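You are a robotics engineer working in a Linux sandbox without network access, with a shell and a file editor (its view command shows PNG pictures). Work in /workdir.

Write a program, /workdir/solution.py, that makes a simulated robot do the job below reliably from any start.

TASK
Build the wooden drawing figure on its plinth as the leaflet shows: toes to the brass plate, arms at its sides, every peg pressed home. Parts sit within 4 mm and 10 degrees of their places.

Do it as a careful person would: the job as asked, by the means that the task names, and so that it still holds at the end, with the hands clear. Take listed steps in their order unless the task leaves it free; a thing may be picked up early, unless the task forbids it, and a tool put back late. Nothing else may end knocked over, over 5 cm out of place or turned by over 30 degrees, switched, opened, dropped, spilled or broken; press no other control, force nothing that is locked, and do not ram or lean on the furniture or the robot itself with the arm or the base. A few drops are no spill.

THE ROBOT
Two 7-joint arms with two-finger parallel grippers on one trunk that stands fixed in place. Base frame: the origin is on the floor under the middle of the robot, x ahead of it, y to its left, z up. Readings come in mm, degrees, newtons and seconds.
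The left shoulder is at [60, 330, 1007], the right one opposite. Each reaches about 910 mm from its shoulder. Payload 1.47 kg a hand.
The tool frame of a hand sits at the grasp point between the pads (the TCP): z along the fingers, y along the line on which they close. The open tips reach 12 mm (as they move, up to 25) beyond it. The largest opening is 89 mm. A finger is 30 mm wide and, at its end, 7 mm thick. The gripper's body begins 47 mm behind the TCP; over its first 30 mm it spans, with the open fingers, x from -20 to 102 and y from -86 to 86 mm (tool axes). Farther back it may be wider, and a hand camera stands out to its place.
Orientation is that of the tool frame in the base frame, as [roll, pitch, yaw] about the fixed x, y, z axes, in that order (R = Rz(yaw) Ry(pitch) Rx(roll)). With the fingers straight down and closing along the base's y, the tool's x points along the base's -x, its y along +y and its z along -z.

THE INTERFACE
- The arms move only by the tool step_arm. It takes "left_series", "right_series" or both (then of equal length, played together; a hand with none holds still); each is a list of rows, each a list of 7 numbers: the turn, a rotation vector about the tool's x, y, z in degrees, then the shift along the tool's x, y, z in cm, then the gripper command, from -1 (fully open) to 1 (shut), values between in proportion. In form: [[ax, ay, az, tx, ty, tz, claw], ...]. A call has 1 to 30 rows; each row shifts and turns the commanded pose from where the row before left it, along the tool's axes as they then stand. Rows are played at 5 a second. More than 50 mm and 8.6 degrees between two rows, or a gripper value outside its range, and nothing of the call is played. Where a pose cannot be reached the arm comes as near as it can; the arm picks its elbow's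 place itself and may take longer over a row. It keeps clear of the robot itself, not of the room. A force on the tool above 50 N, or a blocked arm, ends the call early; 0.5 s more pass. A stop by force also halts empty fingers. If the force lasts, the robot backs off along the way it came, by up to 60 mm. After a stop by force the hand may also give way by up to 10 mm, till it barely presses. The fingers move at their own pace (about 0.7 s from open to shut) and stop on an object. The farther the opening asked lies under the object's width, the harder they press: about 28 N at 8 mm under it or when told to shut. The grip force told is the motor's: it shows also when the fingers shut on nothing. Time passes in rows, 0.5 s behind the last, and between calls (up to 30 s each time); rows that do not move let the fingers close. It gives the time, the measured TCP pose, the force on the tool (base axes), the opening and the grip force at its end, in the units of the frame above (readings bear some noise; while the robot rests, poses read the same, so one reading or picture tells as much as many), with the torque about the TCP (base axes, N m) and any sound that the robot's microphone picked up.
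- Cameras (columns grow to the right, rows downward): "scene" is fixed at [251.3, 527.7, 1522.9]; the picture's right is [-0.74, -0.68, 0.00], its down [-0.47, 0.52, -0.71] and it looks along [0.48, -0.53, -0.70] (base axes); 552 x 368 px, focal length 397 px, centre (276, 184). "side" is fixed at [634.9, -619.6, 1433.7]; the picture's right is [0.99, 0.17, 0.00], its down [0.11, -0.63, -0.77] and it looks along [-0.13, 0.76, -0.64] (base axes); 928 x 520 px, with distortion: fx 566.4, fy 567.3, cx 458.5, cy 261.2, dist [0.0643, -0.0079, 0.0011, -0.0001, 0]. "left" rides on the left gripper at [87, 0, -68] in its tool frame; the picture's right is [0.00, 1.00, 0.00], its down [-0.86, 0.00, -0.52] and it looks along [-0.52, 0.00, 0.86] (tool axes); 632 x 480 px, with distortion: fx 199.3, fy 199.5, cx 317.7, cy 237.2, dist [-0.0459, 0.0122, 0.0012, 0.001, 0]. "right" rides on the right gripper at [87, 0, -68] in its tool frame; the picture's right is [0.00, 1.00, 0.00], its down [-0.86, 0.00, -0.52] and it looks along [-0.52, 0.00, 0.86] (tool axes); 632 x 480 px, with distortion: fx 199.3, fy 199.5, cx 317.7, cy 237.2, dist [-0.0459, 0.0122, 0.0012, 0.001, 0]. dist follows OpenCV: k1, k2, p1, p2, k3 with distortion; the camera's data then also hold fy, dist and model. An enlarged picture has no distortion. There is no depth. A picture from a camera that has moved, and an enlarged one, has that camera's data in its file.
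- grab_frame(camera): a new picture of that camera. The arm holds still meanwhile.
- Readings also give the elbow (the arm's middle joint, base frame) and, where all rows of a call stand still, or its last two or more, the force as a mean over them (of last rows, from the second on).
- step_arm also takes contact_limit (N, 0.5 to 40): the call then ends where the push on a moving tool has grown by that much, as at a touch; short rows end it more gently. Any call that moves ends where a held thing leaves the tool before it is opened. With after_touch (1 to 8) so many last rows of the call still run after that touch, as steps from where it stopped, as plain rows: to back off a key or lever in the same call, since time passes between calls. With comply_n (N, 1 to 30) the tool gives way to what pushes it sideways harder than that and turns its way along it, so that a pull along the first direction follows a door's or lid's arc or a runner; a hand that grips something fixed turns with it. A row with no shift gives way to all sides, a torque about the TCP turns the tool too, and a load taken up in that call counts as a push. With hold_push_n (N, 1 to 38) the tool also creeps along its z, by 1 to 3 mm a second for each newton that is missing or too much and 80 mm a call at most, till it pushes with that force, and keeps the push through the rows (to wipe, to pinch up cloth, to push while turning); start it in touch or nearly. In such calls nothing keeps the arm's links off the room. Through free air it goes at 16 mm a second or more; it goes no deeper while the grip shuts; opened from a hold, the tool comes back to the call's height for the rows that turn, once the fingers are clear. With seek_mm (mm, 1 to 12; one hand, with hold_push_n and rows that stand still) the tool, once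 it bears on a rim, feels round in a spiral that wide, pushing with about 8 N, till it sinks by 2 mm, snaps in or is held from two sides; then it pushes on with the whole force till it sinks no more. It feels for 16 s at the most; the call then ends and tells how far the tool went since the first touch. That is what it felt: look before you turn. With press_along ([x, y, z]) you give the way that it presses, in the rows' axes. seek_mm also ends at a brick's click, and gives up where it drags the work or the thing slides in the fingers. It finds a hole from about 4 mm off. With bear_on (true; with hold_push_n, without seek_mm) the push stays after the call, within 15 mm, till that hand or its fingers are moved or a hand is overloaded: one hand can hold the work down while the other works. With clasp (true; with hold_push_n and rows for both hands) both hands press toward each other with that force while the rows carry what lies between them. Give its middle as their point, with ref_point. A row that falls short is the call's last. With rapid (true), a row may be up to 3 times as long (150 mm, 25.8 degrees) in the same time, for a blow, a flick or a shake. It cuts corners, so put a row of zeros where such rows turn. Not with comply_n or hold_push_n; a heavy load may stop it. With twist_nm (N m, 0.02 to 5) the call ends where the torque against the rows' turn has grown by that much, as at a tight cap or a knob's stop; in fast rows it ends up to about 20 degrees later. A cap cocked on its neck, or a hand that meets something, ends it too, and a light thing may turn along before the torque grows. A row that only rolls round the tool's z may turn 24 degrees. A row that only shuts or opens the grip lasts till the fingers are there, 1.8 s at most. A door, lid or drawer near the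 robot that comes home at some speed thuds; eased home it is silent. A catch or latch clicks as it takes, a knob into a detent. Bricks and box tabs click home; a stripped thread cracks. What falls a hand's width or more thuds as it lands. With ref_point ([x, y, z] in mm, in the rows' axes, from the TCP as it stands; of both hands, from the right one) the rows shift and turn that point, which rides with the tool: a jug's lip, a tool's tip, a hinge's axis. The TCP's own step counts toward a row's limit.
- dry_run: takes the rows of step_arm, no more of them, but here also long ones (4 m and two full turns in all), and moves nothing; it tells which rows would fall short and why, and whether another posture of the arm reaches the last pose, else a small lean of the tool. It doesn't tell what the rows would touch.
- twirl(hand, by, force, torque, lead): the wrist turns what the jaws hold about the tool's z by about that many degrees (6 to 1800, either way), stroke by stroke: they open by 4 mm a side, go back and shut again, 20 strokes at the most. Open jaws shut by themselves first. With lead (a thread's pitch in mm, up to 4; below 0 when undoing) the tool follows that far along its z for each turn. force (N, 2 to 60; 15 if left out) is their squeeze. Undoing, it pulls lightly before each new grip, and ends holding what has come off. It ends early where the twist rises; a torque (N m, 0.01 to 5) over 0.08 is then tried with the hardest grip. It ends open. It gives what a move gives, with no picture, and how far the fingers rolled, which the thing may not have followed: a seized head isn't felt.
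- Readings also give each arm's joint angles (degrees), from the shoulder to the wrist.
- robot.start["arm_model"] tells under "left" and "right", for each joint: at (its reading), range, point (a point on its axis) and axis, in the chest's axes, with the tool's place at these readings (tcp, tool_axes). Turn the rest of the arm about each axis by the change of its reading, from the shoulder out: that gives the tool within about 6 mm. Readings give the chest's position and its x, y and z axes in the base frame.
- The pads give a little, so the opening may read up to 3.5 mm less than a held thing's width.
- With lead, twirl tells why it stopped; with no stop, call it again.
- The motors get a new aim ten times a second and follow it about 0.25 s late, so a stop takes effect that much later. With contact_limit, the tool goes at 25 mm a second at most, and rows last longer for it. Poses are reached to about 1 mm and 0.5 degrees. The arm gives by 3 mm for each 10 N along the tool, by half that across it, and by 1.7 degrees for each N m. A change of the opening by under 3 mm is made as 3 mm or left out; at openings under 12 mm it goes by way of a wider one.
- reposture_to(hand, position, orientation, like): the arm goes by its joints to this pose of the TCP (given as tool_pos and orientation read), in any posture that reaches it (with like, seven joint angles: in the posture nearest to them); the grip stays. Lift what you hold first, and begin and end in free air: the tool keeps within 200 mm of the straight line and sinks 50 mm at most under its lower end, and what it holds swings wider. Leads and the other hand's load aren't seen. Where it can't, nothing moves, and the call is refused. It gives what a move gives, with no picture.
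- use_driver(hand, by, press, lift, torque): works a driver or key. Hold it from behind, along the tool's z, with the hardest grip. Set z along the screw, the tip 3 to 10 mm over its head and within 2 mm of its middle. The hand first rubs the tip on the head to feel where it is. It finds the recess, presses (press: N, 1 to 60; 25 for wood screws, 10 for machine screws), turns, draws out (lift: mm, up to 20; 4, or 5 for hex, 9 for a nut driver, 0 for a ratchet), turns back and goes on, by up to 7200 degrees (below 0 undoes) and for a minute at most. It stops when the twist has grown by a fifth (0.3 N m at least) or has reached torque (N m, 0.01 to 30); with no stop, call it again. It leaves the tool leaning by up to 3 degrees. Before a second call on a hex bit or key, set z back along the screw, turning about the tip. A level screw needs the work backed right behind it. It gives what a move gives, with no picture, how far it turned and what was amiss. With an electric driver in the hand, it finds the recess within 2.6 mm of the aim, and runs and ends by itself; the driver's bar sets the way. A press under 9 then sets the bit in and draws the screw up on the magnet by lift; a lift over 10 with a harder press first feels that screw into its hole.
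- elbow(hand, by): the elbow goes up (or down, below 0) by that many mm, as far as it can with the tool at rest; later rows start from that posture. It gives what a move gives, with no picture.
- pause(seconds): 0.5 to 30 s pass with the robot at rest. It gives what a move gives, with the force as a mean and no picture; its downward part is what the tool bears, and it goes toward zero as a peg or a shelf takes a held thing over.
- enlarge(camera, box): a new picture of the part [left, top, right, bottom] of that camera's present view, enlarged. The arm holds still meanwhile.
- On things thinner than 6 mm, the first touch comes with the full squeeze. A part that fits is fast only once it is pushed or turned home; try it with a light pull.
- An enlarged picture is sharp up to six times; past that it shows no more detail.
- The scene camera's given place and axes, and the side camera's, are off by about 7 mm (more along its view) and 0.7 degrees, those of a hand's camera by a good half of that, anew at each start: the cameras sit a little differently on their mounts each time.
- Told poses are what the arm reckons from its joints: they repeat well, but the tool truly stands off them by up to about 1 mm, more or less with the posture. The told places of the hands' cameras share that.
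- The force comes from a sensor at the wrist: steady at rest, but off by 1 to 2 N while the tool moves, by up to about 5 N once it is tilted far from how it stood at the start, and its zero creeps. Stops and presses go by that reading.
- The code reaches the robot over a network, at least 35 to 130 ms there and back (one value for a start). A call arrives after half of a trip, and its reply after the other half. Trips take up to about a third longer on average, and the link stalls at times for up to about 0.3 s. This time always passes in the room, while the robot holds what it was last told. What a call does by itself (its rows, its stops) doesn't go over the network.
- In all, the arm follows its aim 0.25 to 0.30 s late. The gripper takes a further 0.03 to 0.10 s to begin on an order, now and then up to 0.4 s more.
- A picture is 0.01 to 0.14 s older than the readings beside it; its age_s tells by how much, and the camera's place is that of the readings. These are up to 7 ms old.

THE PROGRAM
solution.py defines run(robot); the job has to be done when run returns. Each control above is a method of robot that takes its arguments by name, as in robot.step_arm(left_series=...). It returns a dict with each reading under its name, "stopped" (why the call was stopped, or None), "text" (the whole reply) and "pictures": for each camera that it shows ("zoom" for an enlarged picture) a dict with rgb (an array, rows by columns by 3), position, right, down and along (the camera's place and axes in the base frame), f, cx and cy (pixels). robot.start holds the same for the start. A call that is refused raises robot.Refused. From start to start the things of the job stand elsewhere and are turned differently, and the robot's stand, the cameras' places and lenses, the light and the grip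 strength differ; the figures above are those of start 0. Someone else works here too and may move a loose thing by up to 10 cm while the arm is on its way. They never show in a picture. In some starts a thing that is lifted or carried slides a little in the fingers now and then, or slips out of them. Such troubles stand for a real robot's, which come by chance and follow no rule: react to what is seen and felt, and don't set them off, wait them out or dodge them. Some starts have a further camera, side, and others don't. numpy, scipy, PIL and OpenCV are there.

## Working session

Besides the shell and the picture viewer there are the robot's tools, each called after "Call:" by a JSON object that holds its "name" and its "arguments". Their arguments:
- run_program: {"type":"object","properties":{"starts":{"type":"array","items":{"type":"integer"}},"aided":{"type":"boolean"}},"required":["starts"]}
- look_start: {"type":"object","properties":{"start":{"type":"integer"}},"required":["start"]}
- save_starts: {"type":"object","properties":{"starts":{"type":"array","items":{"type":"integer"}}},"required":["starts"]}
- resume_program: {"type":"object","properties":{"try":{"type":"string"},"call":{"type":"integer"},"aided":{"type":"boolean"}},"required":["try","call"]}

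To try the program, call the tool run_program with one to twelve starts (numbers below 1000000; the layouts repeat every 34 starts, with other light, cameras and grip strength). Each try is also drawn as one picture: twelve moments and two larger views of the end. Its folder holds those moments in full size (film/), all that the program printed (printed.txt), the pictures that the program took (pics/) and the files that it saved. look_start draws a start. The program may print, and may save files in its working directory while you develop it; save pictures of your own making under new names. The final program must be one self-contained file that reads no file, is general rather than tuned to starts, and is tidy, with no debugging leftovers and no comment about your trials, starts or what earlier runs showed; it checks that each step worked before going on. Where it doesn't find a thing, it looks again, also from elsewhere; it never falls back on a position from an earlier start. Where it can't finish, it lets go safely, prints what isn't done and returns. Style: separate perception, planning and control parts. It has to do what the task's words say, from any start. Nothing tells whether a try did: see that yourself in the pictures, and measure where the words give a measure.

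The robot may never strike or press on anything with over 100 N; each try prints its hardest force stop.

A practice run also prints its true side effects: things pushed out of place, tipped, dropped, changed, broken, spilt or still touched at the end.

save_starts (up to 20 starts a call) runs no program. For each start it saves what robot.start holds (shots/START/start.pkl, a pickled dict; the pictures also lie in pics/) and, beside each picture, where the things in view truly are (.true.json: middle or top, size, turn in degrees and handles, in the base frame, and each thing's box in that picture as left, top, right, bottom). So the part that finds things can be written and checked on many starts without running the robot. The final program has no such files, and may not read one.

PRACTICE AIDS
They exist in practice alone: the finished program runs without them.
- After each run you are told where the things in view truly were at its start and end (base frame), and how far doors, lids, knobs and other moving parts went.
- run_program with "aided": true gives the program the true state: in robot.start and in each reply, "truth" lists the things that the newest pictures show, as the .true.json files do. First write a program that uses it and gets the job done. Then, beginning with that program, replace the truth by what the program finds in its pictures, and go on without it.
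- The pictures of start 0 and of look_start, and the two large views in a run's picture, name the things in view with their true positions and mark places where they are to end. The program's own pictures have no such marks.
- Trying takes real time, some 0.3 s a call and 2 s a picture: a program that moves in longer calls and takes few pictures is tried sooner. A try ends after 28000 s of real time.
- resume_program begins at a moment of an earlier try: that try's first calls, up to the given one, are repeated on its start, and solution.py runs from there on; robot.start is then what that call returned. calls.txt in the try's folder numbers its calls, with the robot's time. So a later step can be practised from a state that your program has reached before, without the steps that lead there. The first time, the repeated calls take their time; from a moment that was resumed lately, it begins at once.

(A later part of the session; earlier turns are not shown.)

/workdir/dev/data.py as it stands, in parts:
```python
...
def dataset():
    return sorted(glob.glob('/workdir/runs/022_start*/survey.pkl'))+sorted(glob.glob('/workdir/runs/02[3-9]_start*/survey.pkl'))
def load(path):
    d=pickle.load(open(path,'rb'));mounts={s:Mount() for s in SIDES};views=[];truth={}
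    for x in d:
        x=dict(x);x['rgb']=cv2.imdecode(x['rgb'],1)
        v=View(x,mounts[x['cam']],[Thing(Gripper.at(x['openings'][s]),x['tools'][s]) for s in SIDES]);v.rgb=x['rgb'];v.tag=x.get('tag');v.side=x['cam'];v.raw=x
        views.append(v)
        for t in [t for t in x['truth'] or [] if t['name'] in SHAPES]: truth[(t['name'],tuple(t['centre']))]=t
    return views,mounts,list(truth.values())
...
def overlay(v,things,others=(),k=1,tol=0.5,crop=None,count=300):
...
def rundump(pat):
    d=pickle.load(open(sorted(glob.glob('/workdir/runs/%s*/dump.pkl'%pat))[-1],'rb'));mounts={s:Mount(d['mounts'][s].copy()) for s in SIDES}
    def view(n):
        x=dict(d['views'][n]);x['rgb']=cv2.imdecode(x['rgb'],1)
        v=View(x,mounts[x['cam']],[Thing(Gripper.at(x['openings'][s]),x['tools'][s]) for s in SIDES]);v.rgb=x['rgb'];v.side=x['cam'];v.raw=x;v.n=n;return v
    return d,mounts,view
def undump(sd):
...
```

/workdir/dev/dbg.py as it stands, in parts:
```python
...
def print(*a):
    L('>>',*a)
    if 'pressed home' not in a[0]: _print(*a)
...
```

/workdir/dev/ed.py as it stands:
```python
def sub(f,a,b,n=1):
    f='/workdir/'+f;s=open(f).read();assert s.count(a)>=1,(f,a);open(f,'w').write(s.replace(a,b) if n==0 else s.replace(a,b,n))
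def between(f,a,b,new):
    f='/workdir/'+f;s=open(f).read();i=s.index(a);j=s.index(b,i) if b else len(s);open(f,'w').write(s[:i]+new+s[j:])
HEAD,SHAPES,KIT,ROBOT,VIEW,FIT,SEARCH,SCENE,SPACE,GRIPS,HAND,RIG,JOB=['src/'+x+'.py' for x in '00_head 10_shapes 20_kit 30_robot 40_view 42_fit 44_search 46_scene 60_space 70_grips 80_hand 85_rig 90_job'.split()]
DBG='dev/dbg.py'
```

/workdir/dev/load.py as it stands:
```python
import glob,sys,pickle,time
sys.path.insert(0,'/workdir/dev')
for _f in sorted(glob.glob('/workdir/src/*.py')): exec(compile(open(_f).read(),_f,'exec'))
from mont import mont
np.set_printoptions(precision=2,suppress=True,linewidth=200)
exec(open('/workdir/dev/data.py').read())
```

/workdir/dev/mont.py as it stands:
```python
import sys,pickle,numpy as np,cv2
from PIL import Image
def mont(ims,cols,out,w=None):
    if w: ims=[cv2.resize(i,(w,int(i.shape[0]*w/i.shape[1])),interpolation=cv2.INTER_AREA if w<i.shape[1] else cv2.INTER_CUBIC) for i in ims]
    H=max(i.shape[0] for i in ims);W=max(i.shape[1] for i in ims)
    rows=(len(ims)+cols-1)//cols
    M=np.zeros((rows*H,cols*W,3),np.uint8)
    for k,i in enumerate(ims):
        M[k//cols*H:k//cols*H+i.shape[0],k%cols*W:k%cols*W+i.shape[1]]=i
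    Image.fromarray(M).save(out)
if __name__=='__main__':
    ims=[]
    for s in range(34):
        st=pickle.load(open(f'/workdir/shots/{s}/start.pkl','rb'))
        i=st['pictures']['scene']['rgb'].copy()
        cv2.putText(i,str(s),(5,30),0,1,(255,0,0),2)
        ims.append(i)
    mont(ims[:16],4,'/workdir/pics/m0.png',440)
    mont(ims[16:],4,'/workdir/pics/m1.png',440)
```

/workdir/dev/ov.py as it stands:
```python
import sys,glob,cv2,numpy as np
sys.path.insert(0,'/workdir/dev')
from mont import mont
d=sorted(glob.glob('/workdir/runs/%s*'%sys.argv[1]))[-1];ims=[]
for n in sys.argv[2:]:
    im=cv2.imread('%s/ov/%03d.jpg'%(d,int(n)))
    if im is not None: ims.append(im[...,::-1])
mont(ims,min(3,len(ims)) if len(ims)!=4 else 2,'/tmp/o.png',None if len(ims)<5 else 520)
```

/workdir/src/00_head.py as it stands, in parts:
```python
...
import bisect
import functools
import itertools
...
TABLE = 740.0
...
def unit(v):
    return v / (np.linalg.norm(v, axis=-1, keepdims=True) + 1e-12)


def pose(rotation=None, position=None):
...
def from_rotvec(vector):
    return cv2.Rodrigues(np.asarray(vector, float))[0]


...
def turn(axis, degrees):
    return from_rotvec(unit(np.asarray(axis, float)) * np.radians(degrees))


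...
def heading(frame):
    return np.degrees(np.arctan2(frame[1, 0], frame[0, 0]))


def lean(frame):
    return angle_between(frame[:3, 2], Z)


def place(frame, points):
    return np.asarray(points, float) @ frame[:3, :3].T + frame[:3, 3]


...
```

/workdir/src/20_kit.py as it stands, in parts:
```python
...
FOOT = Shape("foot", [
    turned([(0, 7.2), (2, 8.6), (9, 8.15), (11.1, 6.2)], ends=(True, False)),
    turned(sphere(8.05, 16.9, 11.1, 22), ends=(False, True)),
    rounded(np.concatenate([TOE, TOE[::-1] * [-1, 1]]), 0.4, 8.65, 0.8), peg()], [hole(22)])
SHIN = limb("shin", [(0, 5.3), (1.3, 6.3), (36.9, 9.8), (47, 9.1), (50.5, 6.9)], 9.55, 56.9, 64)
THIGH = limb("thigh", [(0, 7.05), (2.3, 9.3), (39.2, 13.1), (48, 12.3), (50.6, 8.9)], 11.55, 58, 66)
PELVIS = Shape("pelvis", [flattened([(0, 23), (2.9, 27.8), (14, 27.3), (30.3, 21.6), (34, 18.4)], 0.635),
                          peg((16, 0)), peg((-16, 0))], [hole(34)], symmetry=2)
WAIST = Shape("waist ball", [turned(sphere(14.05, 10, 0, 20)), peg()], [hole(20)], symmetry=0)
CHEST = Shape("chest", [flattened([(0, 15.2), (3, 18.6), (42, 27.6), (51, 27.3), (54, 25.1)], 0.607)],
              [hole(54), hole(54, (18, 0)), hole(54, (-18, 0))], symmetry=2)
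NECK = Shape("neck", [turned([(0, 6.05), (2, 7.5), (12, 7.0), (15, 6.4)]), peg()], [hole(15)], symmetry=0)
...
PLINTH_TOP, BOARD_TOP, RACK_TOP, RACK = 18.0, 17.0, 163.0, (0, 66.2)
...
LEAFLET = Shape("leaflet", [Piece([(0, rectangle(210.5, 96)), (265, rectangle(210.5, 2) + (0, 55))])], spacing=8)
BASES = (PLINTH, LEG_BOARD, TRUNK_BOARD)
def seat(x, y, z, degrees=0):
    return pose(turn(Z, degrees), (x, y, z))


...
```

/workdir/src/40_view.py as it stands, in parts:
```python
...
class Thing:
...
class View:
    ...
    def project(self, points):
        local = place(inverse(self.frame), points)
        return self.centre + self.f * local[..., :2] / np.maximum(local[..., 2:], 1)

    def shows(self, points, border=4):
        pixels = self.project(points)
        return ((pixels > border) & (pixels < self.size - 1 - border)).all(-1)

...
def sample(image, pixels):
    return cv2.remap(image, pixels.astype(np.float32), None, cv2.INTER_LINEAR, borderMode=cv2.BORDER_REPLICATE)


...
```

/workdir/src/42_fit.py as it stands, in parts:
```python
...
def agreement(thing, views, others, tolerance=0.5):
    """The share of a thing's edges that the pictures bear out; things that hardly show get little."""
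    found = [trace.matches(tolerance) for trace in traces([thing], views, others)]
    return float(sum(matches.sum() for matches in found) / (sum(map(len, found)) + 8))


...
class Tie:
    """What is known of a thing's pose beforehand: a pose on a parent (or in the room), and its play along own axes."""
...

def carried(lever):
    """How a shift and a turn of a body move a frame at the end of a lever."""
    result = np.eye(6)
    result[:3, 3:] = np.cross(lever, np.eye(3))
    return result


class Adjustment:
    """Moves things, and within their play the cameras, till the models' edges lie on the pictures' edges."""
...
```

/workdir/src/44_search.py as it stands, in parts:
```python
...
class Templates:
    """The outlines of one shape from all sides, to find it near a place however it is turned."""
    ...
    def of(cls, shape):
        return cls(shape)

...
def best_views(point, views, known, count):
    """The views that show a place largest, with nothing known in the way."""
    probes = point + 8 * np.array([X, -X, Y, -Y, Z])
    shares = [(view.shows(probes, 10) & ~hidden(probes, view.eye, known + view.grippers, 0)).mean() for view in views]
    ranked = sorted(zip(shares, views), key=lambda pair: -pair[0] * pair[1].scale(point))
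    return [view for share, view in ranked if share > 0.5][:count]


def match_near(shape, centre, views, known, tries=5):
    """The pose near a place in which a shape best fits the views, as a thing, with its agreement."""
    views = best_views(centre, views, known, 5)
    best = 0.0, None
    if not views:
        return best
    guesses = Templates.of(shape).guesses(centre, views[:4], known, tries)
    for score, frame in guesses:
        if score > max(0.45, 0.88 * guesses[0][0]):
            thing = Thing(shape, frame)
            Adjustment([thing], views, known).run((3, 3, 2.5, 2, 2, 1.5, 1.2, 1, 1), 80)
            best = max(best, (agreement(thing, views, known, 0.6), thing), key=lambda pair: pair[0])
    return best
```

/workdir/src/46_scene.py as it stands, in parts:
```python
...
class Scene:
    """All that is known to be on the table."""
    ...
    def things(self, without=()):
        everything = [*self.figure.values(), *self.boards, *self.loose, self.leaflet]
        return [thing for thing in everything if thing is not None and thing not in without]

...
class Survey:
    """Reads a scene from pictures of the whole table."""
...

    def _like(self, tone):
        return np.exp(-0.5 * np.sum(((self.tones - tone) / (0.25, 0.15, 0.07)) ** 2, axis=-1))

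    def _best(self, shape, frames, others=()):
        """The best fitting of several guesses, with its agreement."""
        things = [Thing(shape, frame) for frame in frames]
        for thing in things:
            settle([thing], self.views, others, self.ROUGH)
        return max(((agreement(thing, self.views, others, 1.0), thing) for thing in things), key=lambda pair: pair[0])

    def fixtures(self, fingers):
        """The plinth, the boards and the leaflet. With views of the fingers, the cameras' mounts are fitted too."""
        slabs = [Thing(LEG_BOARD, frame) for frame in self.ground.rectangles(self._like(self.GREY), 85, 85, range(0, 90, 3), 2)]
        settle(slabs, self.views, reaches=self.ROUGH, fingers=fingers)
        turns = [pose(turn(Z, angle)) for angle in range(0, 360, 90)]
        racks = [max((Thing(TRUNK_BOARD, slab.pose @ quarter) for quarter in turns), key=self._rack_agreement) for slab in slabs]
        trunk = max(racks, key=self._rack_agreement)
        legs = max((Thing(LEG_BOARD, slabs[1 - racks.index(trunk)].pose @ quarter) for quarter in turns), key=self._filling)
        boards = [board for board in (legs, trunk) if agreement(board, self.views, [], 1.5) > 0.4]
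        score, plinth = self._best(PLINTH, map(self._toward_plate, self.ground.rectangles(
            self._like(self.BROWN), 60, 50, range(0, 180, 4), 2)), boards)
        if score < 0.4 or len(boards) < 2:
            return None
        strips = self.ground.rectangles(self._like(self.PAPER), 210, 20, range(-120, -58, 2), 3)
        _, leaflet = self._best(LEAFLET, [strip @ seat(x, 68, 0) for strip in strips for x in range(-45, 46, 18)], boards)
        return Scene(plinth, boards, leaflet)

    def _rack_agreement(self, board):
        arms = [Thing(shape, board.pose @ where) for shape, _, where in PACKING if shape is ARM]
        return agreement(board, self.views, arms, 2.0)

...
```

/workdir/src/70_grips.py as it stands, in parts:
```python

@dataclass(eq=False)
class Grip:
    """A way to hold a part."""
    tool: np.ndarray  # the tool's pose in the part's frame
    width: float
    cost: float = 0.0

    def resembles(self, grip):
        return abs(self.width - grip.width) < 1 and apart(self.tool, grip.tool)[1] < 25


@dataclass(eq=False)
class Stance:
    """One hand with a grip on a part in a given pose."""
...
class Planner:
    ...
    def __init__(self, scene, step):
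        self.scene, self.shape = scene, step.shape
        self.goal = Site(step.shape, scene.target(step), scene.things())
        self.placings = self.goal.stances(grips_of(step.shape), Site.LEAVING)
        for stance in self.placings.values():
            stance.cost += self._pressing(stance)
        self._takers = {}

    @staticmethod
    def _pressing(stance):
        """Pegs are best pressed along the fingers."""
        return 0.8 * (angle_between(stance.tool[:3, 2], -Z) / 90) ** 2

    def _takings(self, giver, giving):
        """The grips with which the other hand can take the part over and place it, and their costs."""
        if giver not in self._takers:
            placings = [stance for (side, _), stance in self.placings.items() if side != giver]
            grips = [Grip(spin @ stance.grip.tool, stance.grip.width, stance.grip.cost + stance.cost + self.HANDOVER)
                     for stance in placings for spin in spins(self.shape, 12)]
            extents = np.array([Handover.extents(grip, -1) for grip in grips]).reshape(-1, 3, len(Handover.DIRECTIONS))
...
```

```bash
cd /workdir; cat > /tmp/e.py <<'EOF'
exec(open('/workdir/dev/ed.py').read())
sub(FIT,'''def carried(lever):''','''@dataclass
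class Rest:
    """A loose thing lies with its lowest point on the table or on a board."""
    thing: Thing

    def equations(self):
        corners = place(self.thing.pose, self.thing.shape.corners)
        lowest = corners[np.argmin(corners[:, 2])]
        level = TABLE + BOARD_TOP * (lowest[2] > TABLE + BOARD_TOP / 2)
        return [(self.thing, carried(lowest - self.thing.middle)[2:3] / 0.3)], np.array([level - lowest[2]]) / 0.3


def carried(lever):''')
between(SEARCH,'def match_near',None,'''def match_near(shape, centre, views, known, close=False, expected=()):
    """The pose near a place in which a shape best fits the views, as a thing, with its agreement.

    Close views show the arm's own error, so they are fitted too. Expected poses are tried beside the likeliest."""
    views = best_views(centre, views, known, 5)
    best = 0.0, None
    if not views:
        return best
    guesses = Templates.of(shape).guesses(centre, views[:4], known, 5)
    for frame in [*expected, *(frame for score, frame in guesses if score > max(0.45, 0.88 * guesses[0][0]))]:
        thing, trial = Thing(shape, frame), [copy.copy(view) for view in views]
        Adjustment([thing], trial, known, [Rest(thing)], trial if close else ()).run((4, 3, 2.5, 2, 2, 1.5, 1.2, 1, 1), 80)
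        best = max(best, (agreement(thing, trial, known, 0.6), thing), key=lambda pair: pair[0])
    return best
''')
sub(HEAD,'import functools','import copy\nimport functools')
EOF
python3 /tmp/e.py; cat > dev/m2.py <<'EOF'
exec(open('/workdir/dev/load.py').read())
import re
np.set_printoptions(precision=1)
def cases(run):
    d,mounts,view=rundump(run);out=[];seen=set()
    L=open(sorted(glob.glob('/workdir/runs/%s*/log.txt'%run))[-1]).read()
    sv=[e for e in d['events'] if e[0]=='survey']
    for m in re.finditer(r'match [a-z ]+ [\d.]+ \[([^\]]*)\] \[[^\]]*\] lean \d+ \[([\d, ]+)\]',L):
        ns=tuple(sorted(int(x) for x in m.group(2).split(',')));c=np.array(m.group(1).split(),float)
        if ns in seen: continue
        seen.add(ns);e=[e for e in sv if e[1]<=ns[0]][-1];sc=undump(e[3])
        known=[t for t in sc.things() if t.shape in BASES or t.shape is LEAFLET or np.linalg.norm(t.middle-c)>18]
        T=[t for n in ns for t in d['views'][n]['truth'] if t['name'] in SHAPES and SHAPES[t['name']] not in BASES and np.linalg.norm(np.array(t['centre'])-c)<15]
        out.append((ns,c,known,T[0] if T else None))
    return view,out
if __name__=='__main__':
  for run in sys.argv[2:]:
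    view,C=cases(run);last={}
    for ns,c,known,T in C:
        key=tuple((c/30).round());last[key]=last.get(key,0)+1
        if last[key]>2: continue
        V=[view(n) for n in ns];t0=time.time();true=T and SHAPES[T['name']]
        R={s:match_near(s,c,V,known,True) for s in ([FOOT,SHIN,THIGH,PELVIS,WAIST,CHEST,NECK,HEAD] if sys.argv[1]=='all' or not T else [true])}
        o='%s %s '%(run[4:],ns)
        if T and R[true][1]: o+='%s %.2f err %s lean %.0f/%d | '%(true.name,R[true][0],R[true][1].middle-T['centre'],lean(R[true][1].pose),T.get('tilt',0))
        print(o+' '.join('%s %.2f'%(s.name[:4],r[0]) for s,r in sorted(R.items(),key=lambda x:-x[1][0])[:4] if s is not true),flush=True)
EOF
(python3 dev/m2.py all 031_start15 031_start21 > /tmp/a.txt &  python3 dev/m2.py all 031_start26 031_start3 > /tmp/b.txt; wait); cat /tmp/a.txt /tmp/b.txt
```

```text
start15 (10, 11) chest 0.86 err [0.3 0.8 0.8] lean 83/82 | pelv 0.30 foot 0.00 shin 0.00
start15 (12, 13) thigh 0.62 err [0.2 0.1 0.5] lean 88/85 | pelv 0.41 ches 0.35 shin 0.35
start15 (14, 15) foot 0.77 err [-0.3 -0.1  0.2] lean 94/94 | head 0.40 wais 0.36 neck 0.35
start15 (16, 17) foot 0.79 err [-0.6 -0.1  0.3] lean 94/94 | head 0.39 wais 0.35 neck 0.34
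start15 (33, 34) thigh 0.58 err [0.3 0.2 0.7] lean 89/85 | pelv 0.41 ches 0.37 head 0.35
start15 (38, 39) foot 0.75 err [ 0.1 -0.2  0.4] lean 93/94 | neck 0.39 shin 0.21 thig 0.00
start15 (50, 51) foot 0.67 err [ 0.2 -0.3  0.4] lean 93/94 | neck 0.37 shin 0.00 thig 0.00
start15 (52, 53) neck 0.43 wais 0.41 head 0.40 foot 0.40
start15 (78, 79) ches 0.44 head 0.43 foot 0.41 shin 0.39
start15 (80, 81) ches 0.50 foot 0.45 shin 0.41 head 0.41
start15 (82, 83) foot 0.37 neck 0.35 shin 0.34 ches 0.34
start15 (108, 109) neck 0.48 shin 0.40 head 0.40 foot 0.38
start15 (110, 111) foot 0.42 shin 0.37 head 0.37 wais 0.34
start21 (10, 11) chest 0.93 err [-0.7  1.2  0.9] lean 83/82 | pelv 0.37 head 0.33 thig 0.29
start21 (12, 13) foot 0.78 err [-1.1  0.2  0.1] lean 93/94 | wais 0.44 neck 0.42 head 0.39
start21 (18, 19) ches 0.37 foot 0.35 thig 0.34 head 0.30
start21 (40, 41) foot 0.81 err [-0.5  0.4  0.1] lean 94/94 | neck 0.40 head 0.38 wais 0.37
start21 (43, 44) foot 0.77 err [-0.7  0.6 -0.1] lean 93/94 | neck 0.50 shin 0.27 thig 0.00
start21 (53, 54) foot 0.78 err [-0.6  0.5 -0.2] lean 92/94 | neck 0.47 shin 0.19 thig 0.00
start26 (10, 11) shin 0.88 err [ 0.1 -1.8 -0.3] lean 85/85 | thig 0.40 foot 0.40 neck 0.35
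start26 (12, 13) chest 0.93 err [-0.3 -0.7  0.2] lean 98/98 | pelv 0.44 shin 0.41 head 0.28
start26 (14, 15) waist ball 0.81 err [-0.4  0.6  0.5] lean 53/53 | head 0.45 neck 0.32 foot 0.28
start26 (16, 17) foot 0.80 err [-0.7 -1.   0.2] lean 94/94 | neck 0.51 shin 0.43 ches 0.32
start26 (18, 19) thigh 0.88 err [ 0.1 -1.4 -0.1] lean 85/85 | head 0.44 shin 0.42 foot 0.40
start26 (20, 21) foot 0.37 neck 0.35 ches 0.34 shin 0.33
start26 (30, 31) foot 0.78 err [ 0.5 -1.8  0. ] lean 93/94 | neck 0.50 shin 0.35 thig 0.21
start26 (40, 41) shin 0.88 err [-0.1 -1.9 -0.3] lean 84/85 | foot 0.42 head 0.36 thig 0.35
start26 (42, 43) foot 0.79 err [ 0.  -1.9  0.1] lean 93/94 | neck 0.50 shin 0.28 thig 0.24
start26 (68, 69) shin 0.89 err [-0.1 -1.  -0. ] lean 85/85 | foot 0.43 thig 0.21 ches 0.16
start26 (78, 79) shin 0.72 err [-1.5 -1.1  0.5] lean 88/85 | foot 0.36 thig 0.27 pelv 0.00
start26 (100, 101) thigh 0.89 err [ 0.  -1.4 -0.1] lean 85/85 | head 0.43 shin 0.41 foot 0.40
start26 (158, 159) chest 0.93 err [ 0.3 -0.5  0.2] lean 81/81 | pelv 0.43 shin 0.39 head 0.37
start26 (161, 162) chest 0.89 err [-0.7 -0.4  0.8] lean 82/82 | pelv 0.35 shin 0.30 thig 0.22
start3 (10, 11) shin 0.86 err [ 0.3 -0.4 -0.2] lean 85/85 | foot 0.40 thig 0.34 ches 0.32
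start3 (12, 13) shin 0.82 err [ 0.7 -1.2 -0.1] lean 85/85 | foot 0.39 ches 0.35 thig 0.32
start3 (14, 15) foot 0.82 err [ 0.5 -0.5  0. ] lean 93/94 | wais 0.41 neck 0.40 shin 0.36
start3 (24, 25) foot 0.81 err [-0.2 -0.1  0.2] lean 93/94 | neck 0.46 shin 0.18 thig 0.00
start3 (28, 29) foot 0.81 err [0.4 0.1 0.1] lean 93/94 | neck 0.46 shin 0.19 thig 0.00
start3 (37, 38) foot 0.82 err [-0.9 -0.4 -0.1] lean 16/16 | neck 0.51 shin 0.32 thig 0.20
start3 (46, 47) shin 0.66 err [-1.1 -0.4  0.5] lean 88/85 | foot 0.35 thig 0.26 pelv 0.00
start3 (56, 57) shin 0.62 err [-1.6  0.1  0.5] lean 89/85 | foot 0.37 thig 0.32 pelv 0.00
start3 (162, 163) ches 0.29 thig 0.27 shin 0.26 foot 0.26
start3 (164, 165) foot 0.00 shin 0.00 thig 0.00 pelv 0.00
start3 (174, 175) foot 0.00 shin 0.00 thig 0.00 pelv 0.00
start3 (176, 177) ches 0.35 thig 0.32 shin 0.23 foot 0.22
start3 (178, 179) foot 0.00 shin 0.00 thig 0.00 pelv 0.00
start3 (188, 189) ches 0.54 shin 0.37 foot 0.36 head 0.36
start3 (190, 191) ches 0.43 thig 0.40 neck 0.39 shin 0.36
start3 (200, 201) ches 0.30 shin 0.17 foot 0.00 thig 0.00
```

```bash
cd /workdir; cat > /tmp/e.py <<'EOF'
exec(open('/workdir/dev/ed.py').read())
between(SEARCH,'def match_near',None,'''def toppled(thing):
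    """The pose nearby in which a thing lies lowest on a level top."""
    tilts = np.radians(np.moveaxis(np.mgrid[-9:10, -9:10, :1], 0, -1).reshape(-1, 3))
    rotations = Rotation.from_rotvec(tilts).as_matrix() @ thing.pose[:3, :3]
    heights = -(rotations[:, 2] @ (thing.shape.corners - thing.shape.middle).T).min(1)
    rotation = rotations[np.argmin(heights + 1.5 * np.linalg.norm(tilts, axis=1))]
    return pose(rotation, thing.middle - rotation @ thing.shape.middle)


def match_near(shape, centre, views, known, close=False, expected=()):
    """The pose near a place in which a shape best fits the views, as a thing, with its agreement.

    Close views show the arm's own error, so they are fitted too. Expected poses are tried beside the likeliest."""
    views = best_views(centre, views, known, 5)

    def fit(frame, tilt=90.0):
        thing, trial = Thing(shape, frame), [copy.copy(view) for view in views]
        ties = [Rest(thing), Tie(thing, frame, (50, 50, 50, tilt, tilt, 90), axes=frame[:3, :3].T)]
        Adjustment([thing], trial, known, ties, trial if close else ()).run((4, 3, 2.5, 2, 2, 1.5, 1.2, 1, 1), 80)
        return agreement(thing, trial, known, 0.6), thing

    guesses = Templates.of(shape).guesses(centre, views[:4], known, 5) if views else []
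    frames = [*expected, *(frame for score, frame in guesses if score > max(0.45, 0.88 * guesses[0][0]))]
    best = max(map(fit, frames), key=lambda pair: pair[0], default=(0.0, None))
    if best[0] > 0.3:
        best = max(best, fit(toppled(best[1]), 0.5), key=lambda pair: pair[0])
    return best
''')
EOF
python3 /tmp/e.py; (python3 dev/m2.py one 031_start15 031_start21 > /tmp/a.txt &  python3 dev/m2.py one 031_start26 031_start3 > /tmp/b.txt; wait); cat /tmp/a.txt /tmp/b.txt | cut -c1-70
```

```text
start15 (10, 11) chest 0.86 err [0.3 0.8 0.8] lean 83/82 | 
start15 (12, 13) thigh 0.81 err [0.3 0.2 0.1] lean 85/85 | 
start15 (14, 15) foot 0.77 err [-0.3 -0.1  0.2] lean 94/94 | 
start15 (16, 17) foot 0.78 err [-0.6 -0.1  0.2] lean 94/94 | 
start15 (33, 34) thigh 0.81 err [0.3 0.2 0. ] lean 85/85 | 
start15 (38, 39) foot 0.75 err [ 0.1 -0.2  0.4] lean 93/94 | 
start15 (50, 51) foot 0.68 err [-0.  -0.3 -0.2] lean 92/94 | 
start15 (52, 53) foot 0.43 neck 0.43 head 0.41 wais 0.40
start15 (78, 79) foot 0.46 head 0.44 ches 0.44 shin 0.42
start15 (80, 81) ches 0.50 foot 0.45 neck 0.41 shin 0.41
start15 (82, 83) foot 0.37 neck 0.36 shin 0.35 ches 0.34
start15 (108, 109) neck 0.46 shin 0.39 head 0.39 foot 0.39
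start15 (110, 111) foot 0.42 shin 0.38 head 0.36 wais 0.33
start21 (10, 11) chest 0.93 err [-0.7  1.2  0.9] lean 83/82 | 
start21 (12, 13) foot 0.78 err [-1.1  0.2  0.1] lean 93/94 | 
start21 (18, 19) ches 0.37 foot 0.35 thig 0.33 head 0.31
start21 (40, 41) foot 0.81 err [-0.5  0.4  0.1] lean 94/94 | 
start21 (43, 44) foot 0.78 err [-1.1  0.5 -0.1] lean 92/94 | 
start21 (53, 54) foot 0.79 err [-1.3  0.5 -0.2] lean 92/94 | 
start26 (10, 11) shin 0.89 err [ 0.1 -1.8 -0.3] lean 85/85 | 
start26 (12, 13) chest 0.93 err [-0.3 -0.7  0.2] lean 98/98 | 
start26 (14, 15) waist ball 0.81 err [-0.4  0.6  0.5] lean 53/53 | 
start26 (16, 17) foot 0.80 err [-1.3 -1.  -0.2] lean 92/94 | 
start26 (18, 19) thigh 0.88 err [ 0.1 -1.4 -0.2] lean 85/85 | 
start26 (20, 21) foot 0.37 ches 0.36 neck 0.35 thig 0.34
start26 (30, 31) foot 0.79 err [-0.3 -1.9 -0.3] lean 92/94 | 
start26 (40, 41) shin 0.88 err [-0.1 -1.8 -0.3] lean 84/85 | 
start26 (42, 43) foot 0.79 err [ 0.  -1.9  0.1] lean 93/94 | 
start26 (68, 69) shin 0.89 err [-0.1 -1.  -0. ] lean 85/85 | 
start26 (78, 79) shin 0.89 err [-0.3 -1.1 -0.2] lean 85/85 | 
start26 (100, 101) thigh 0.90 err [-0.  -1.5 -0.2] lean 85/85 | 
start26 (158, 159) chest 0.93 err [ 0.3 -0.5  0.2] lean 81/81 | 
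start26 (161, 162) chest 0.89 err [-0.7 -0.4  0.8] lean 82/82 | 
start3 (10, 11) shin 0.86 err [ 0.4 -0.3 -0.2] lean 85/85 | 
start3 (12, 13) shin 0.82 err [ 0.7 -1.2 -0.1] lean 85/85 | 
start3 (14, 15) foot 0.82 err [ 0.5 -0.5  0. ] lean 93/94 | 
start3 (24, 25) foot 0.81 err [-0.2 -0.1  0.2] lean 93/94 | 
start3 (28, 29) foot 0.81 err [0.4 0.1 0.1] lean 93/94 | 
start3 (37, 38) foot 0.82 err [-0.9 -0.4 -0.1] lean 16/16 | 
start3 (46, 47) shin 0.85 err [ 0.5 -0.4 -0.2] lean 85/85 | 
start3 (56, 57) shin 0.81 err [-0.2  0.1 -0.1] lean 85/85 | 
start3 (162, 163) ches 0.29 thig 0.27 shin 0.26 foot 0.26
start3 (164, 165) foot 0.00 shin 0.00 thig 0.00 pelv 0.00
start3 (174, 175) foot 0.00 shin 0.00 thig 0.00 pelv 0.00
start3 (176, 177) ches 0.35 thig 0.32 shin 0.24 foot 0.22
start3 (178, 179) foot 0.00 shin 0.00 thig 0.00 pelv 0.00
start3 (188, 189) ches 0.53 shin 0.37 head 0.36 foot 0.35
start3 (190, 191) ches 0.43 thig 0.43 neck 0.37 shin 0.36
start3 (200, 201) ches 0.30 shin 0.17 foot 0.00 thig 0.00
```

```bash
cd /workdir; cat > /tmp/v.py <<'EOF'
exec(open('/workdir/dev/load.py').read())
d,mounts,view=rundump('031_start15');ev=[e for e in d['events'] if e[0]=='survey'];sc=undump(ev[0][3])
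V=[view(n) for n in range(8)]
T=[t for v in V for t in v.raw['truth'] if 'leaflet' in t['name']];print(T[0])
mont([overlay(v,[sc.leaflet],sc.things(),tol=1.5) for v in V],4,'/tmp/o.png',480)
import json
for s in range(34):
    T={}
    for f in glob.glob(f'/workdir/shots/{s}/pics/*.true.json'):
        for t in json.load(open(f))['things']: T[t['name']]=t
    print(s,*[(T[k]['centre'][:2],T[k]['yaw']) if k in T else None for k in ('figure leaflet','leg board','trunk board','figure plinth')],[k for k in T if k not in SHAPES])
EOF
python3 /tmp/v.py
```

```text
{'name': 'figure leaflet', 'centre': [881.0, 116.0, 873.0], 'size': [420.0, 193.0, 265.0], 'yaw': -87.0, 'tilt': 0, 'foot_top_z': [740.0, 1005.0]}
0 None None ([629.0, -179.0], -90.0) ([665.0, 15.0], -86.0) []
1 None None None ([621.0, -47.0], 27.0) []
2 None ([565.0, 180.0], -90.0) ([568.0, -211.0], -89.0) ([589.0, -20.0], -103.0) []
3 None ([615.0, 280.0], -90.0) ([603.0, -93.0], -74.0) ([603.0, 95.0], 86.0) []
4 None ([562.0, 135.0], -89.0) ([566.0, -252.0], -87.0) ([595.0, -59.0], -102.0) []
5 None ([615.0, 280.0], -90.0) None ([647.0, 89.0], -95.0) []
6 None ([665.0, 280.0], -90.0) None ([692.0, 76.0], -92.0) []
7 None ([565.0, 230.0], -90.0) ([544.0, -152.0], -82.0) ([610.0, 45.0], -86.0) []
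8 None None None ([710.0, -125.0], -88.0) []
9 None None None ([674.0, -11.0], 16.0) []
10 None ([615.0, 180.0], -90.0) ([615.0, -200.0], -90.0) ([646.0, -21.0], -122.0) []
11 None None ([648.0, -149.0], -93.0) ([713.0, 33.0], -87.0) []
12 None None None ([693.0, 40.0], -159.0) []
13 None None ([665.0, -250.0], -90.0) ([650.0, -65.0], 152.0) []
14 ([832.0, 180.0], -90.0) ([607.0, 183.0], -94.0) None ([609.0, -38.0], -165.0) []
15 None None None ([679.0, 13.0], 1.0) []
16 None ([665.0, 230.0], -90.0) None ([695.0, 46.0], -2.0) []
17 None ([661.0, 239.0], -89.0) ([660.0, -164.0], -88.0) ([638.0, 59.0], 102.0) []
18 None ([568.0, 188.0], -95.0) ([564.0, -204.0], -95.0) ([542.0, -13.0], -122.0) []
19 None ([665.0, 130.0], -90.0) ([665.0, -250.0], -90.0) ([713.0, -86.0], -93.0) []
20 None None ([674.0, -247.0], -92.0) ([663.0, -69.0], -100.0) []
21 None ([615.0, 280.0], -90.0) ([618.0, -107.0], -87.0) ([635.0, 66.0], -174.0) []
22 None ([615.0, 130.0], -90.0) ([617.0, -251.0], -88.0) ([656.0, -81.0], -87.0) []
23 None ([665.0, 180.0], -90.0) None ([704.0, -13.0], -88.0) []
24 None ([565.0, 280.0], -90.0) ([571.0, -109.0], -86.0) ([551.0, 86.0], -11.0) []
25 None ([618.0, 79.0], -90.0) ([605.0, -305.0], -78.0) ([609.0, -108.0], -152.0) []
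26 None ([665.0, 130.0], -90.0) ([651.0, -251.0], -89.0) ([705.0, -63.0], -97.0) []
27 None ([615.0, 210.0], -90.0) ([615.0, -150.0], -90.0) ([660.0, 23.0], -83.0) []
28 None ([565.0, 230.0], -90.0) ([577.0, -146.0], -91.0) ([543.0, 47.0], 161.0) []
29 None ([565.0, 180.0], -90.0) ([544.0, -196.0], -87.0) ([605.0, -6.0], -88.0) []
30 None ([565.0, 230.0], -90.0) ([573.0, -145.0], -90.0) ([599.0, 56.0], -89.0) []
31 ([882.0, 120.0], -89.0) ([665.0, 130.0], -90.0) None ([707.0, -84.0], -87.0) []
32 None ([615.0, 180.0], -90.0) ([615.0, -202.0], -87.0) ([617.0, 2.0], 9.0) []
33 None ([605.0, 231.0], -93.0) ([627.0, -152.0], -86.0) ([659.0, 34.0], -86.0) []
```

View /tmp/o.png

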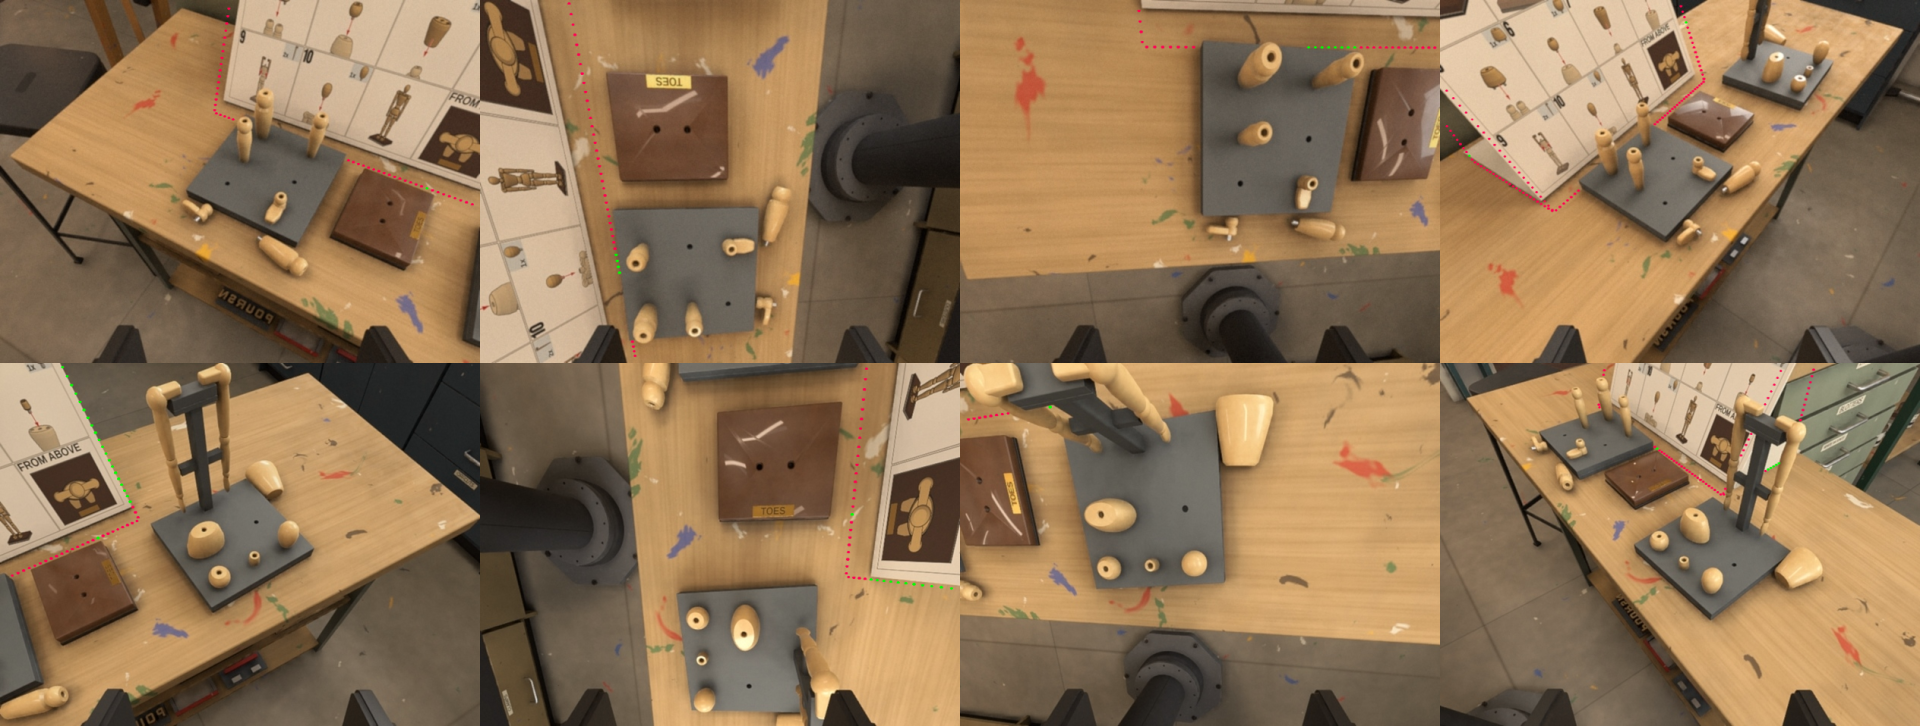

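```bash
cd /workdir; cat > /tmp/e.py <<'EOF'
exec(open('/workdir/dev/ed.py').read())
between(SCENE,'''        strips = self.ground''','    def _rack_agreement','''        return Scene(plinth, boards, self._best(LEAFLET, [self._paper_frame()], boards)[1])

    def _paper_frame(self):
        """The pose of the leaflet in which paper shows just within the borders of its face, and none just beyond them."""
        foot, top = LEAFLET.pieces[0].rings[:, 0]
        sides = [(foot + share * (top - foot)) * (sign, 1, 1) for share in np.linspace(0.05, 0.6, 6) for sign in (1, -1)]
        borders = np.array(sides + [foot * (share, 1, 1) for share in np.linspace(-0.9, 0.9, 12)])
        inward = 8 * np.array([-np.sign(point[0]) * X for point in sides] + [unit(top - foot)] * 12)
        probes = np.concatenate([borders + inward, borders - inward * (1, 1, 0)])
        places = np.moveaxis(np.mgrid[700:980:6, -400:401:8, TABLE:TABLE + 1], 0, -1).reshape(-1, 3)
        papers = [cv2.GaussianBlur(self._like(view.colours - tone, self.PAPER), (0, 0), 2)
                  for view, tone in zip(self.views, self.ground.table_tones)]
        options = []
        for angle in range(-111, -68, 3):
            points, scores = places[:, None] + probes @ turn(Z, angle).T, 0
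            for view, paper in zip(self.views, papers):
                within, beyond = np.split(sample(paper, view.project(points)), 2, axis=1)
                scores += ((within - beyond) * view.shows(points[:, len(borders):])).sum(1)
            options.append((scores.max(), seat(*places[np.argmax(scores)], angle)))
        return max(options, key=lambda option: option[0])[1]

''')
sub(SCENE,'''    def _like(self, tone):
        return np.exp(-0.5 * np.sum(((self.tones - tone) / (0.25, 0.15, 0.07)) ** 2, axis=-1))
''','''    @staticmethod
    def _like(tones, tone):
        return np.float32(np.exp(-0.5 * np.sum(((tones - tone) / (0.25, 0.15, 0.07)) ** 2, axis=-1)))
''')
sub(SCENE,"self._like(self.GREY)","self._like(self.tones, self.GREY)")
sub(SCENE,"self._like(self.BROWN)","self._like(self.tones, self.BROWN)")
EOF
python3 /tmp/e.py; cat > dev/m3.py <<'EOF'
exec(open('/workdir/dev/load.py').read())
np.set_printoptions(precision=0)
def surveys():
    for f in dataset():
        V,mounts,T=load(f);yield f.split('/')[3],[v for v in V if v.tag!='fingers'][:8]
    for f in sorted(glob.glob('/workdir/runs/031*/dump.pkl')):
        d,mounts,view=rundump(f.split('/')[3])
        for e in [e for e in d['events'] if e[0]=='survey'][:3]: yield f.split('/')[3],[view(n) for n in range(e[1],e[1]+7)]
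if __name__=='__main__':
  for name,V in surveys():
    S=Survey(V);t0=time.time();F=S._paper_frame();t1=time.time();sc,t=S._best(LEAFLET,[F])
    T=[t for v in V for t in v.raw['truth'] or [] if 'leaflet' in t['name']]
    print(name,F[:2,3],'%.0f'%heading(F),'->',t.pose[:2,3],'%.0f %.2f'%(heading(t.pose),sc),T and (T[0]['centre'][:2],T[0]['yaw']),'%.1fs'%(t1-t0))
EOF
python3 dev/m3.py
```

```text
022_start34 [838. 152.] -90 -> [840. 153.] -89 0.60 ([839.0, 151.0], -90.0) 4.5s
022_start35 [826. 136.] -90 -> [830. 137.] -91 0.71 ([828.0, 132.0], -91.0) 4.9s
022_start36 [784. 152.] -90 -> [783. 153.] -88 0.59 ([787.0, 156.0], -90.0) 5.2s
022_start37 [826. 280.] -90 -> [829. 281.] -90 0.67 ([832.0, 280.0], -90.0) 4.7s
022_start38 [778. 128.] -93 -> [783. 132.] -91 0.49 ([781.0, 135.0], -90.0) 4.8s
022_start39 [844. 272.] -90 -> [844. 272.] -91 0.62 ([838.0, 275.0], -90.0) 5.1s
022_start40 [880. 264.] -90 -> [884. 267.] -90 0.53 ([884.0, 267.0], -90.0) 4.9s
022_start41 [778. 216.] -90 -> [782. 212.] -89 0.43 ([785.0, 210.0], -90.0) 4.5s
022_start42 [880.  80.] -90 -> [885.  83.] -88 0.62 ([882.0, 80.0], -90.0) 4.1s
022_start43 [880. 184.] -90 -> [883. 182.] -89 0.55 ([882.0, 180.0], -90.0) 5.1s
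031_start15 [880. 112.] -87 -> [882. 116.] -88 0.72 ([881.0, 116.0], -87.0) 5.0s
031_start15 [880. 112.] -87 -> [882. 117.] -87 0.68 ([881.0, 116.0], -87.0) 5.3s
031_start15 [880. 112.] -87 -> [882. 116.] -87 0.75 ([881.0, 116.0], -87.0) 4.2s
031_start21 [832. 240.] -90 -> [833. 245.] -90 0.67 ([833.0, 245.0], -90.0) 4.9s
031_start21 [832. 240.] -90 -> [833. 245.] -90 0.63 ([833.0, 245.0], -90.0) 5.4s
031_start21 [832. 240.] -90 -> [833. 245.] -90 0.70 ([833.0, 245.0], -90.0) 4.4s
031_start26 [880. 128.] -90 -> [884. 130.] -90 0.75 ([882.0, 130.0], -90.0) 3.8s
031_start26 [880. 128.] -90 -> [884. 130.] -90 0.73 ([882.0, 130.0], -90.0) 4.3s
031_start26 [886. 128.] -90 -> [884. 130.] -90 0.72 ([882.0, 130.0], -90.0) 4.8s
031_start3 [832. 280.] -90 -> [834. 279.] -90 0.80 ([832.0, 280.0], -90.0) 4.9s
031_start3 [832. 280.] -90 -> [834. 279.] -90 0.78 ([832.0, 280.0], -90.0) 4.5s
031_start3 [832. 280.] -90 -> [834. 279.] -90 0.78 ([832.0, 280.0], -90.0) 5.6s
```

```bash
cd /workdir; cut -c1-170 runs/031_start3/log.txt | sed -n 5,75p; cut -c1-170 runs/031_start26/log.txt | awk '$1>=347 && $1<=460'
```

```text
 113   match foot 0.74 [697. 382. 748.] [698. 380. 749.] lean 93 [14, 15]
 113 surveyed cpu 24 missing [] plinth [603.6  95.4] 85.7 leaflet [834. 279.] -90
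 113 STATE state_0113.pkl 113.0 left foot
 113 PLAN foot lean 1 [556. 321. 764.] left direct cost 2.92 w 16.10 open 32.10 tilt 1 cpu 1
 123 recheck foot 0.85 [ 0.9 -1.1  0. ] [ 0.5 -0.9  0.3] v 16
 127 creep left [0.7 0.3 0.2] F [ 0.2  0.2 -0.1] 
 128 shut left 15.70
 131 held foot 0.84 [ 0.2 -0.1  0.4] [-3.3  0.5  3. ] v [17] cpu 0
 131 placing ('left', 1.6, array([ 0. , -0.1, -1. ]))
 140 creep left [0.6 0.5 0.2] F [0.  0.4 0.5] 
 155 held foot 0.83 [-1.2  0.9  0.8] [-2.1  0.3  1.4] v [18, 19, 20] cpu 0
 155 figure [-0.1 -1.1  0. ] 0.77 0.79 dev [-0.1 -1.1  0. ] v [18, 19, 20] eyes [(163, 53), (-121, 16), (157, 15)]
 157 creep left [ 0.1 -0.8 -0.6] F [ 0.3 -0.1  0.2] 
 161 creep left [ 0.4 -0.   5.7] F [-0.1  0.   0. ] STOP
 167 press True 3.4:4(-2,1) 0.3:4 0.1:8(-2,1) -0.1:12 0.5:1(-2,1) lat 2.3 off [-0.3  0.3]
 172    ! step_arm heard: snap 
 174 press False 6.4:4 6.2:7 6.1:9 6.0:12 5.2:14* 5.3:0 lat 1.0 off [-0.8  0.2]
 176 check left foot dz 0.2 v 22 0.57 cam [ 0.4  0.7 -0.7]
 176 >> left foot: pressed home
 176 STATE state_0176.pkl 176.2 right foot
 176 PLAN foot lean 93 [698. 380. 749.] left MOVE cost 13.29 w 39.65 open 55.65 tilt 0 cpu 2
 190 recheck foot 0.81 [-0.5 -0.2  0.2] [-3.7 -1.   0.1] v 23
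 196 creep left [0.3 0.4 0.2] F [-0.3  0.   0.2] 
 197 shut left 38.30
 200 LAY
 206 creep left [ 0.4 -0.2 -0.6] F [ 0.1 -0.1 -0.1] 
 224   match foot 0.67 [645. 446. 749.] [645. 446. 747.] lean 94 [24, 25]
 224 STATE state_0223.pkl 223.6 right foot
 224 PLAN foot lean 94 [645. 446. 747.] left HANDOVER cost 13.47 w 8.30 open 24.30 tilt 5 cpu 1
 234 recheck foot 0.71 [0.2 1.5 0.4] [ 0.3 -0.   0.9] v 26
 238 creep left [-0.   0.1  0.7] F [ 0.  -0.1  0.5] 
 239 shut left 8.40
 242 held foot 0.00 [-0.1 -0.2 -0.1] [-0.5 -1.7  0.3] v [27] cpu 0
 242 >> foot: it does not show in the fingers
 242 LAY
 246 creep left [-0.2  0.5 -0.7] F [0.3 0.1 0.2] 
 260   match foot 0.69 [644. 447. 748.] [644. 446. 747.] lean 93 [28, 29]
 260 STATE state_0260.pkl 260.5 right foot
 260 PLAN foot lean 93 [644. 446. 747.] left HANDOVER cost 12.89 w 8.30 open 24.30 tilt 4 cpu 0
 266 recheck foot 0.76 [-0.3  0.   0.5] [-2.1  1.3  1.1] v 30
 271 creep left [ 0.1  0.2 -0.1] F [-0.3  0.2  0.1] 
 272 shut left 8.40
 275 held foot 0.80 [-0.6  0.1 -0.7] [ 0.2 -2.2  1.5] v [31] cpu 0
 275 placing None
 275 HANDOVER [565.   2. 861.] w 16.10 gap 6.72
 284    posture off [-25.1   0.1  24.7   0.    0.4   0.8  -0.2]
 290 held foot 0.85 [ 0.5 -0.6  1.3] [0.  1.3 0.1] v [32, 33] cpu 0
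 292 held foot 0.82 [-0.  -0.5  0. ] [-0.  -1.  -0.2] v [34, 35] cpu 0
 294 creep right [-0.2 -0.3  0.4] F [0. 0. 0.] 
 296 shut right 13.50
 299 held foot 0.81 [ 0.2 -1.   0.2] [-0.4  0.2  0.1] v [36] cpu 0
 299 handed right
 299 placing None
 299 >> foot: it can't be placed from this grip
 299 LAY
 310 creep right [ 0.1 -0.2  0.8] F [ 0.5 -0.2  1.7] STOP
 326   match foot 0.70 [ 615. -254.  754.] [ 616. -255.  751.] lean 17 [37, 38]
 326 STATE state_0325.pkl 325.9 right foot
 326 PLAN foot lean 17 [ 616. -255.  751.] right direct cost 4.94 w 16.10 open 32.10 tilt 17 cpu 1
 332 recheck foot 0.83 [-0.7 -0.9  0.2] [-1.3  0.9 -1.6] v 39
 336 creep right [-0.4 -0.2 -0.2] F [0.2 0.  0. ] 
 338 shut right 13.50
 340 held foot 0.86 [-0.3 -0.5 -0.5] [ 1.2 -1.6 -1.3] v [40] cpu 0
 340 placing ('right', 1.8, array([-0., -0., -1.]))
 353 creep right [-0.3 -0.1 -0.1] F [ 0.4 -0.2 -0.1] 
 358 held foot 0.81 [ 1.8 -0.6 -0.6] [-0.4 -0.4  0.6] v [41, 42] cpu 0
 358 figure [0.1 0.7 0.3] 0.89 0.77 0.77 dev [-0.1  0.1  0.4] v [41, 42] eyes [(-94, 41), (104, 44)]
 360 creep right [ 0.8 -0.   0.2] F [-0.3  0.6  0.1] 
 364 creep right [0.5 0.1 6. ] F [-0.2 -0.4 -0.2] STOP
 367 press False 3.8:2 -0.6:0(2,1) -0.7:0 lat 2.6 off [-0.2 -0.3]
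 373    ! step_arm heard: snap 
 347   match foot 0.61 [633. 289. 748.] [632. 287. 748.] lean 91 [42, 43]
 347 surveyed cpu 19 missing [] plinth [704.9 -63.8] -97.0 leaflet [872. 129.] -95
 347 STATE state_0347.pkl 347.1 left foot
 347 PLAN foot lean 91 [632. 287. 748.] left HANDOVER cost 13.63 w 8.30 open 24.30 tilt 5 cpu 1
 353 recheck foot 0.82 [1.5 0.5 0.5] [ 1.6 -3.5 -2.5] v 44
 358 creep left [ 0.8  0.8 -0.3] F [ 0.4 -0.3  0.3] 
 359 shut left 8.60
 362 held foot 0.65 [-0.2 -0.  -0.2] [-0.1 -3.5 -0.4] v [45] cpu 0
 362 placing None
 362 >> foot: it can't be placed from this grip
 362 LAY
 366 creep left [ 0.3 -0.2  0.8] F [ 0.  -0.3 -0.2] 
 378   match foot 0.68 [634. 308. 750.] [632. 306. 747.] lean 91 [46, 47]
 378 STATE state_0378.pkl 378.3 left foot
 378 PLAN foot lean 91 [632. 306. 747.] left HANDOVER cost 13.79 w 8.30 open 24.30 tilt 4 cpu 0
 384 recheck foot 0.82 [-0.7 -0.7  0.6] [-1.4 -0.6 -3.1] v 48
 388 creep left [-1.  -1.3  0.3] F [0.3 0.  0.1] 
 389 shut left 8.20
 391 held foot 0.90 [ 0.4 -0.2  0.1] [-0.5 -0.8  2.9] v [49] cpu 0
 391 placing None
 391 HANDOVER [619.   7. 860.] w 16.10 gap 7.92
 402 held foot 0.89 [-0.7  0.2 -0.6] [ 0.2  1.9 -1. ] v [50, 51] cpu 0
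 403 held foot 0.79 [0.7 0.1 0. ] [-0.2 -0.1 -0.1] v [52, 53] cpu 0
 405 creep right [ 0.1 -0.4 -0. ] F [0.  0.1 0. ] 
 407 shut right 13.30
 409 held foot 0.78 [0.4 0.2 0.2] [-0.2  2.1 -1.3] v [54] cpu 0
 409 handed right
 409 placing ('right', 2.2, array([ 0.3, -0. , -1. ]))
 420 creep right [ 0.1 -0.5  0.2] F [-0.6 -0.1  0.1] 
 439 held foot 0.45 [-0.5 -0.9  0.3] [-0.6 -1.3  1. ] v [55, 56, 57] cpu 2
 439 figure [-0.3  2.  -0. ] 0.77 0.75 0.71 dev [-0.2 -0.1  0.6] v [55, 56, 57] eyes [(-172, 38), (57, 43), (-136, 10)]
 443 creep right [-0.2  0.3 -0.1] F [ 0.2  0.  -0.2] 
 447 creep right [0.3 0.2 6. ] F [-0.2 -0.1  0. ] STOP
 450 press False 3.4:3 -1.7:0(2,1) -2.2:1 lat 2.5 off [-0.6 -0.2]
 455    ! step_arm heard: snap 
 457 press False 3.7:3 3.6:6 3.5:10 3.4:14 2.6:15* 2.6:0 lat 2.9 off [-0.7 -0.6]
 459 check left foot dz 0.5 v 59 0.74 cam [0.1 0.1 0. ]
 459 >> left foot: pressed home
 459 STATE state_0459.pkl 459.2 right shin
 459 PLAN shin lean 0 [721.  89. 785.] left direct cost 2.04 w 19.60 open 35.60 tilt 30 cpu 3
```

```bash
cd /workdir; python3 dev/ov.py 031_start3 26 27 31 36 41 42; cp /tmp/o.png /tmp/o1.png; python3 - <<'EOF'
import pickle
d=pickle.load(open('/workdir/runs/031_start3/dump.pkl','rb'))
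last=None
for v in d['views']:
    x=[(t['centre'],t['yaw'],t.get('tilt')) for t in v['truth'] or [] if 'foot' in t['name'] and abs(t['centre'][1]-95)<40]
    if x!=last and x: print(v['n'],x)
    last=x or last
EOF
```

```text
18 [([617.0, 112.0, 788.0], 84.0, 2)]
21 [([615.0, 108.0, 765.0], 71.0, 0)]
41 [([615.0, 108.0, 765.0], 71.0, 0), ([613.0, 76.0, 789.0], 85.0, 0)]
42 [([615.0, 108.0, 765.0], 71.0, 0), ([613.0, 76.0, 788.0], 85.0, 0)]
43 [([615.0, 108.0, 765.0], 71.0, 0), ([613.0, 78.0, 765.0], 86.0, 0)]
131 [([615.0, 107.0, 765.0], 71.0, 0), ([613.0, 78.0, 765.0], 86.0, 0)]
142 [([613.0, 111.0, 765.0], 72.0, 0), ([612.0, 81.0, 765.0], 87.0, 0)]
```

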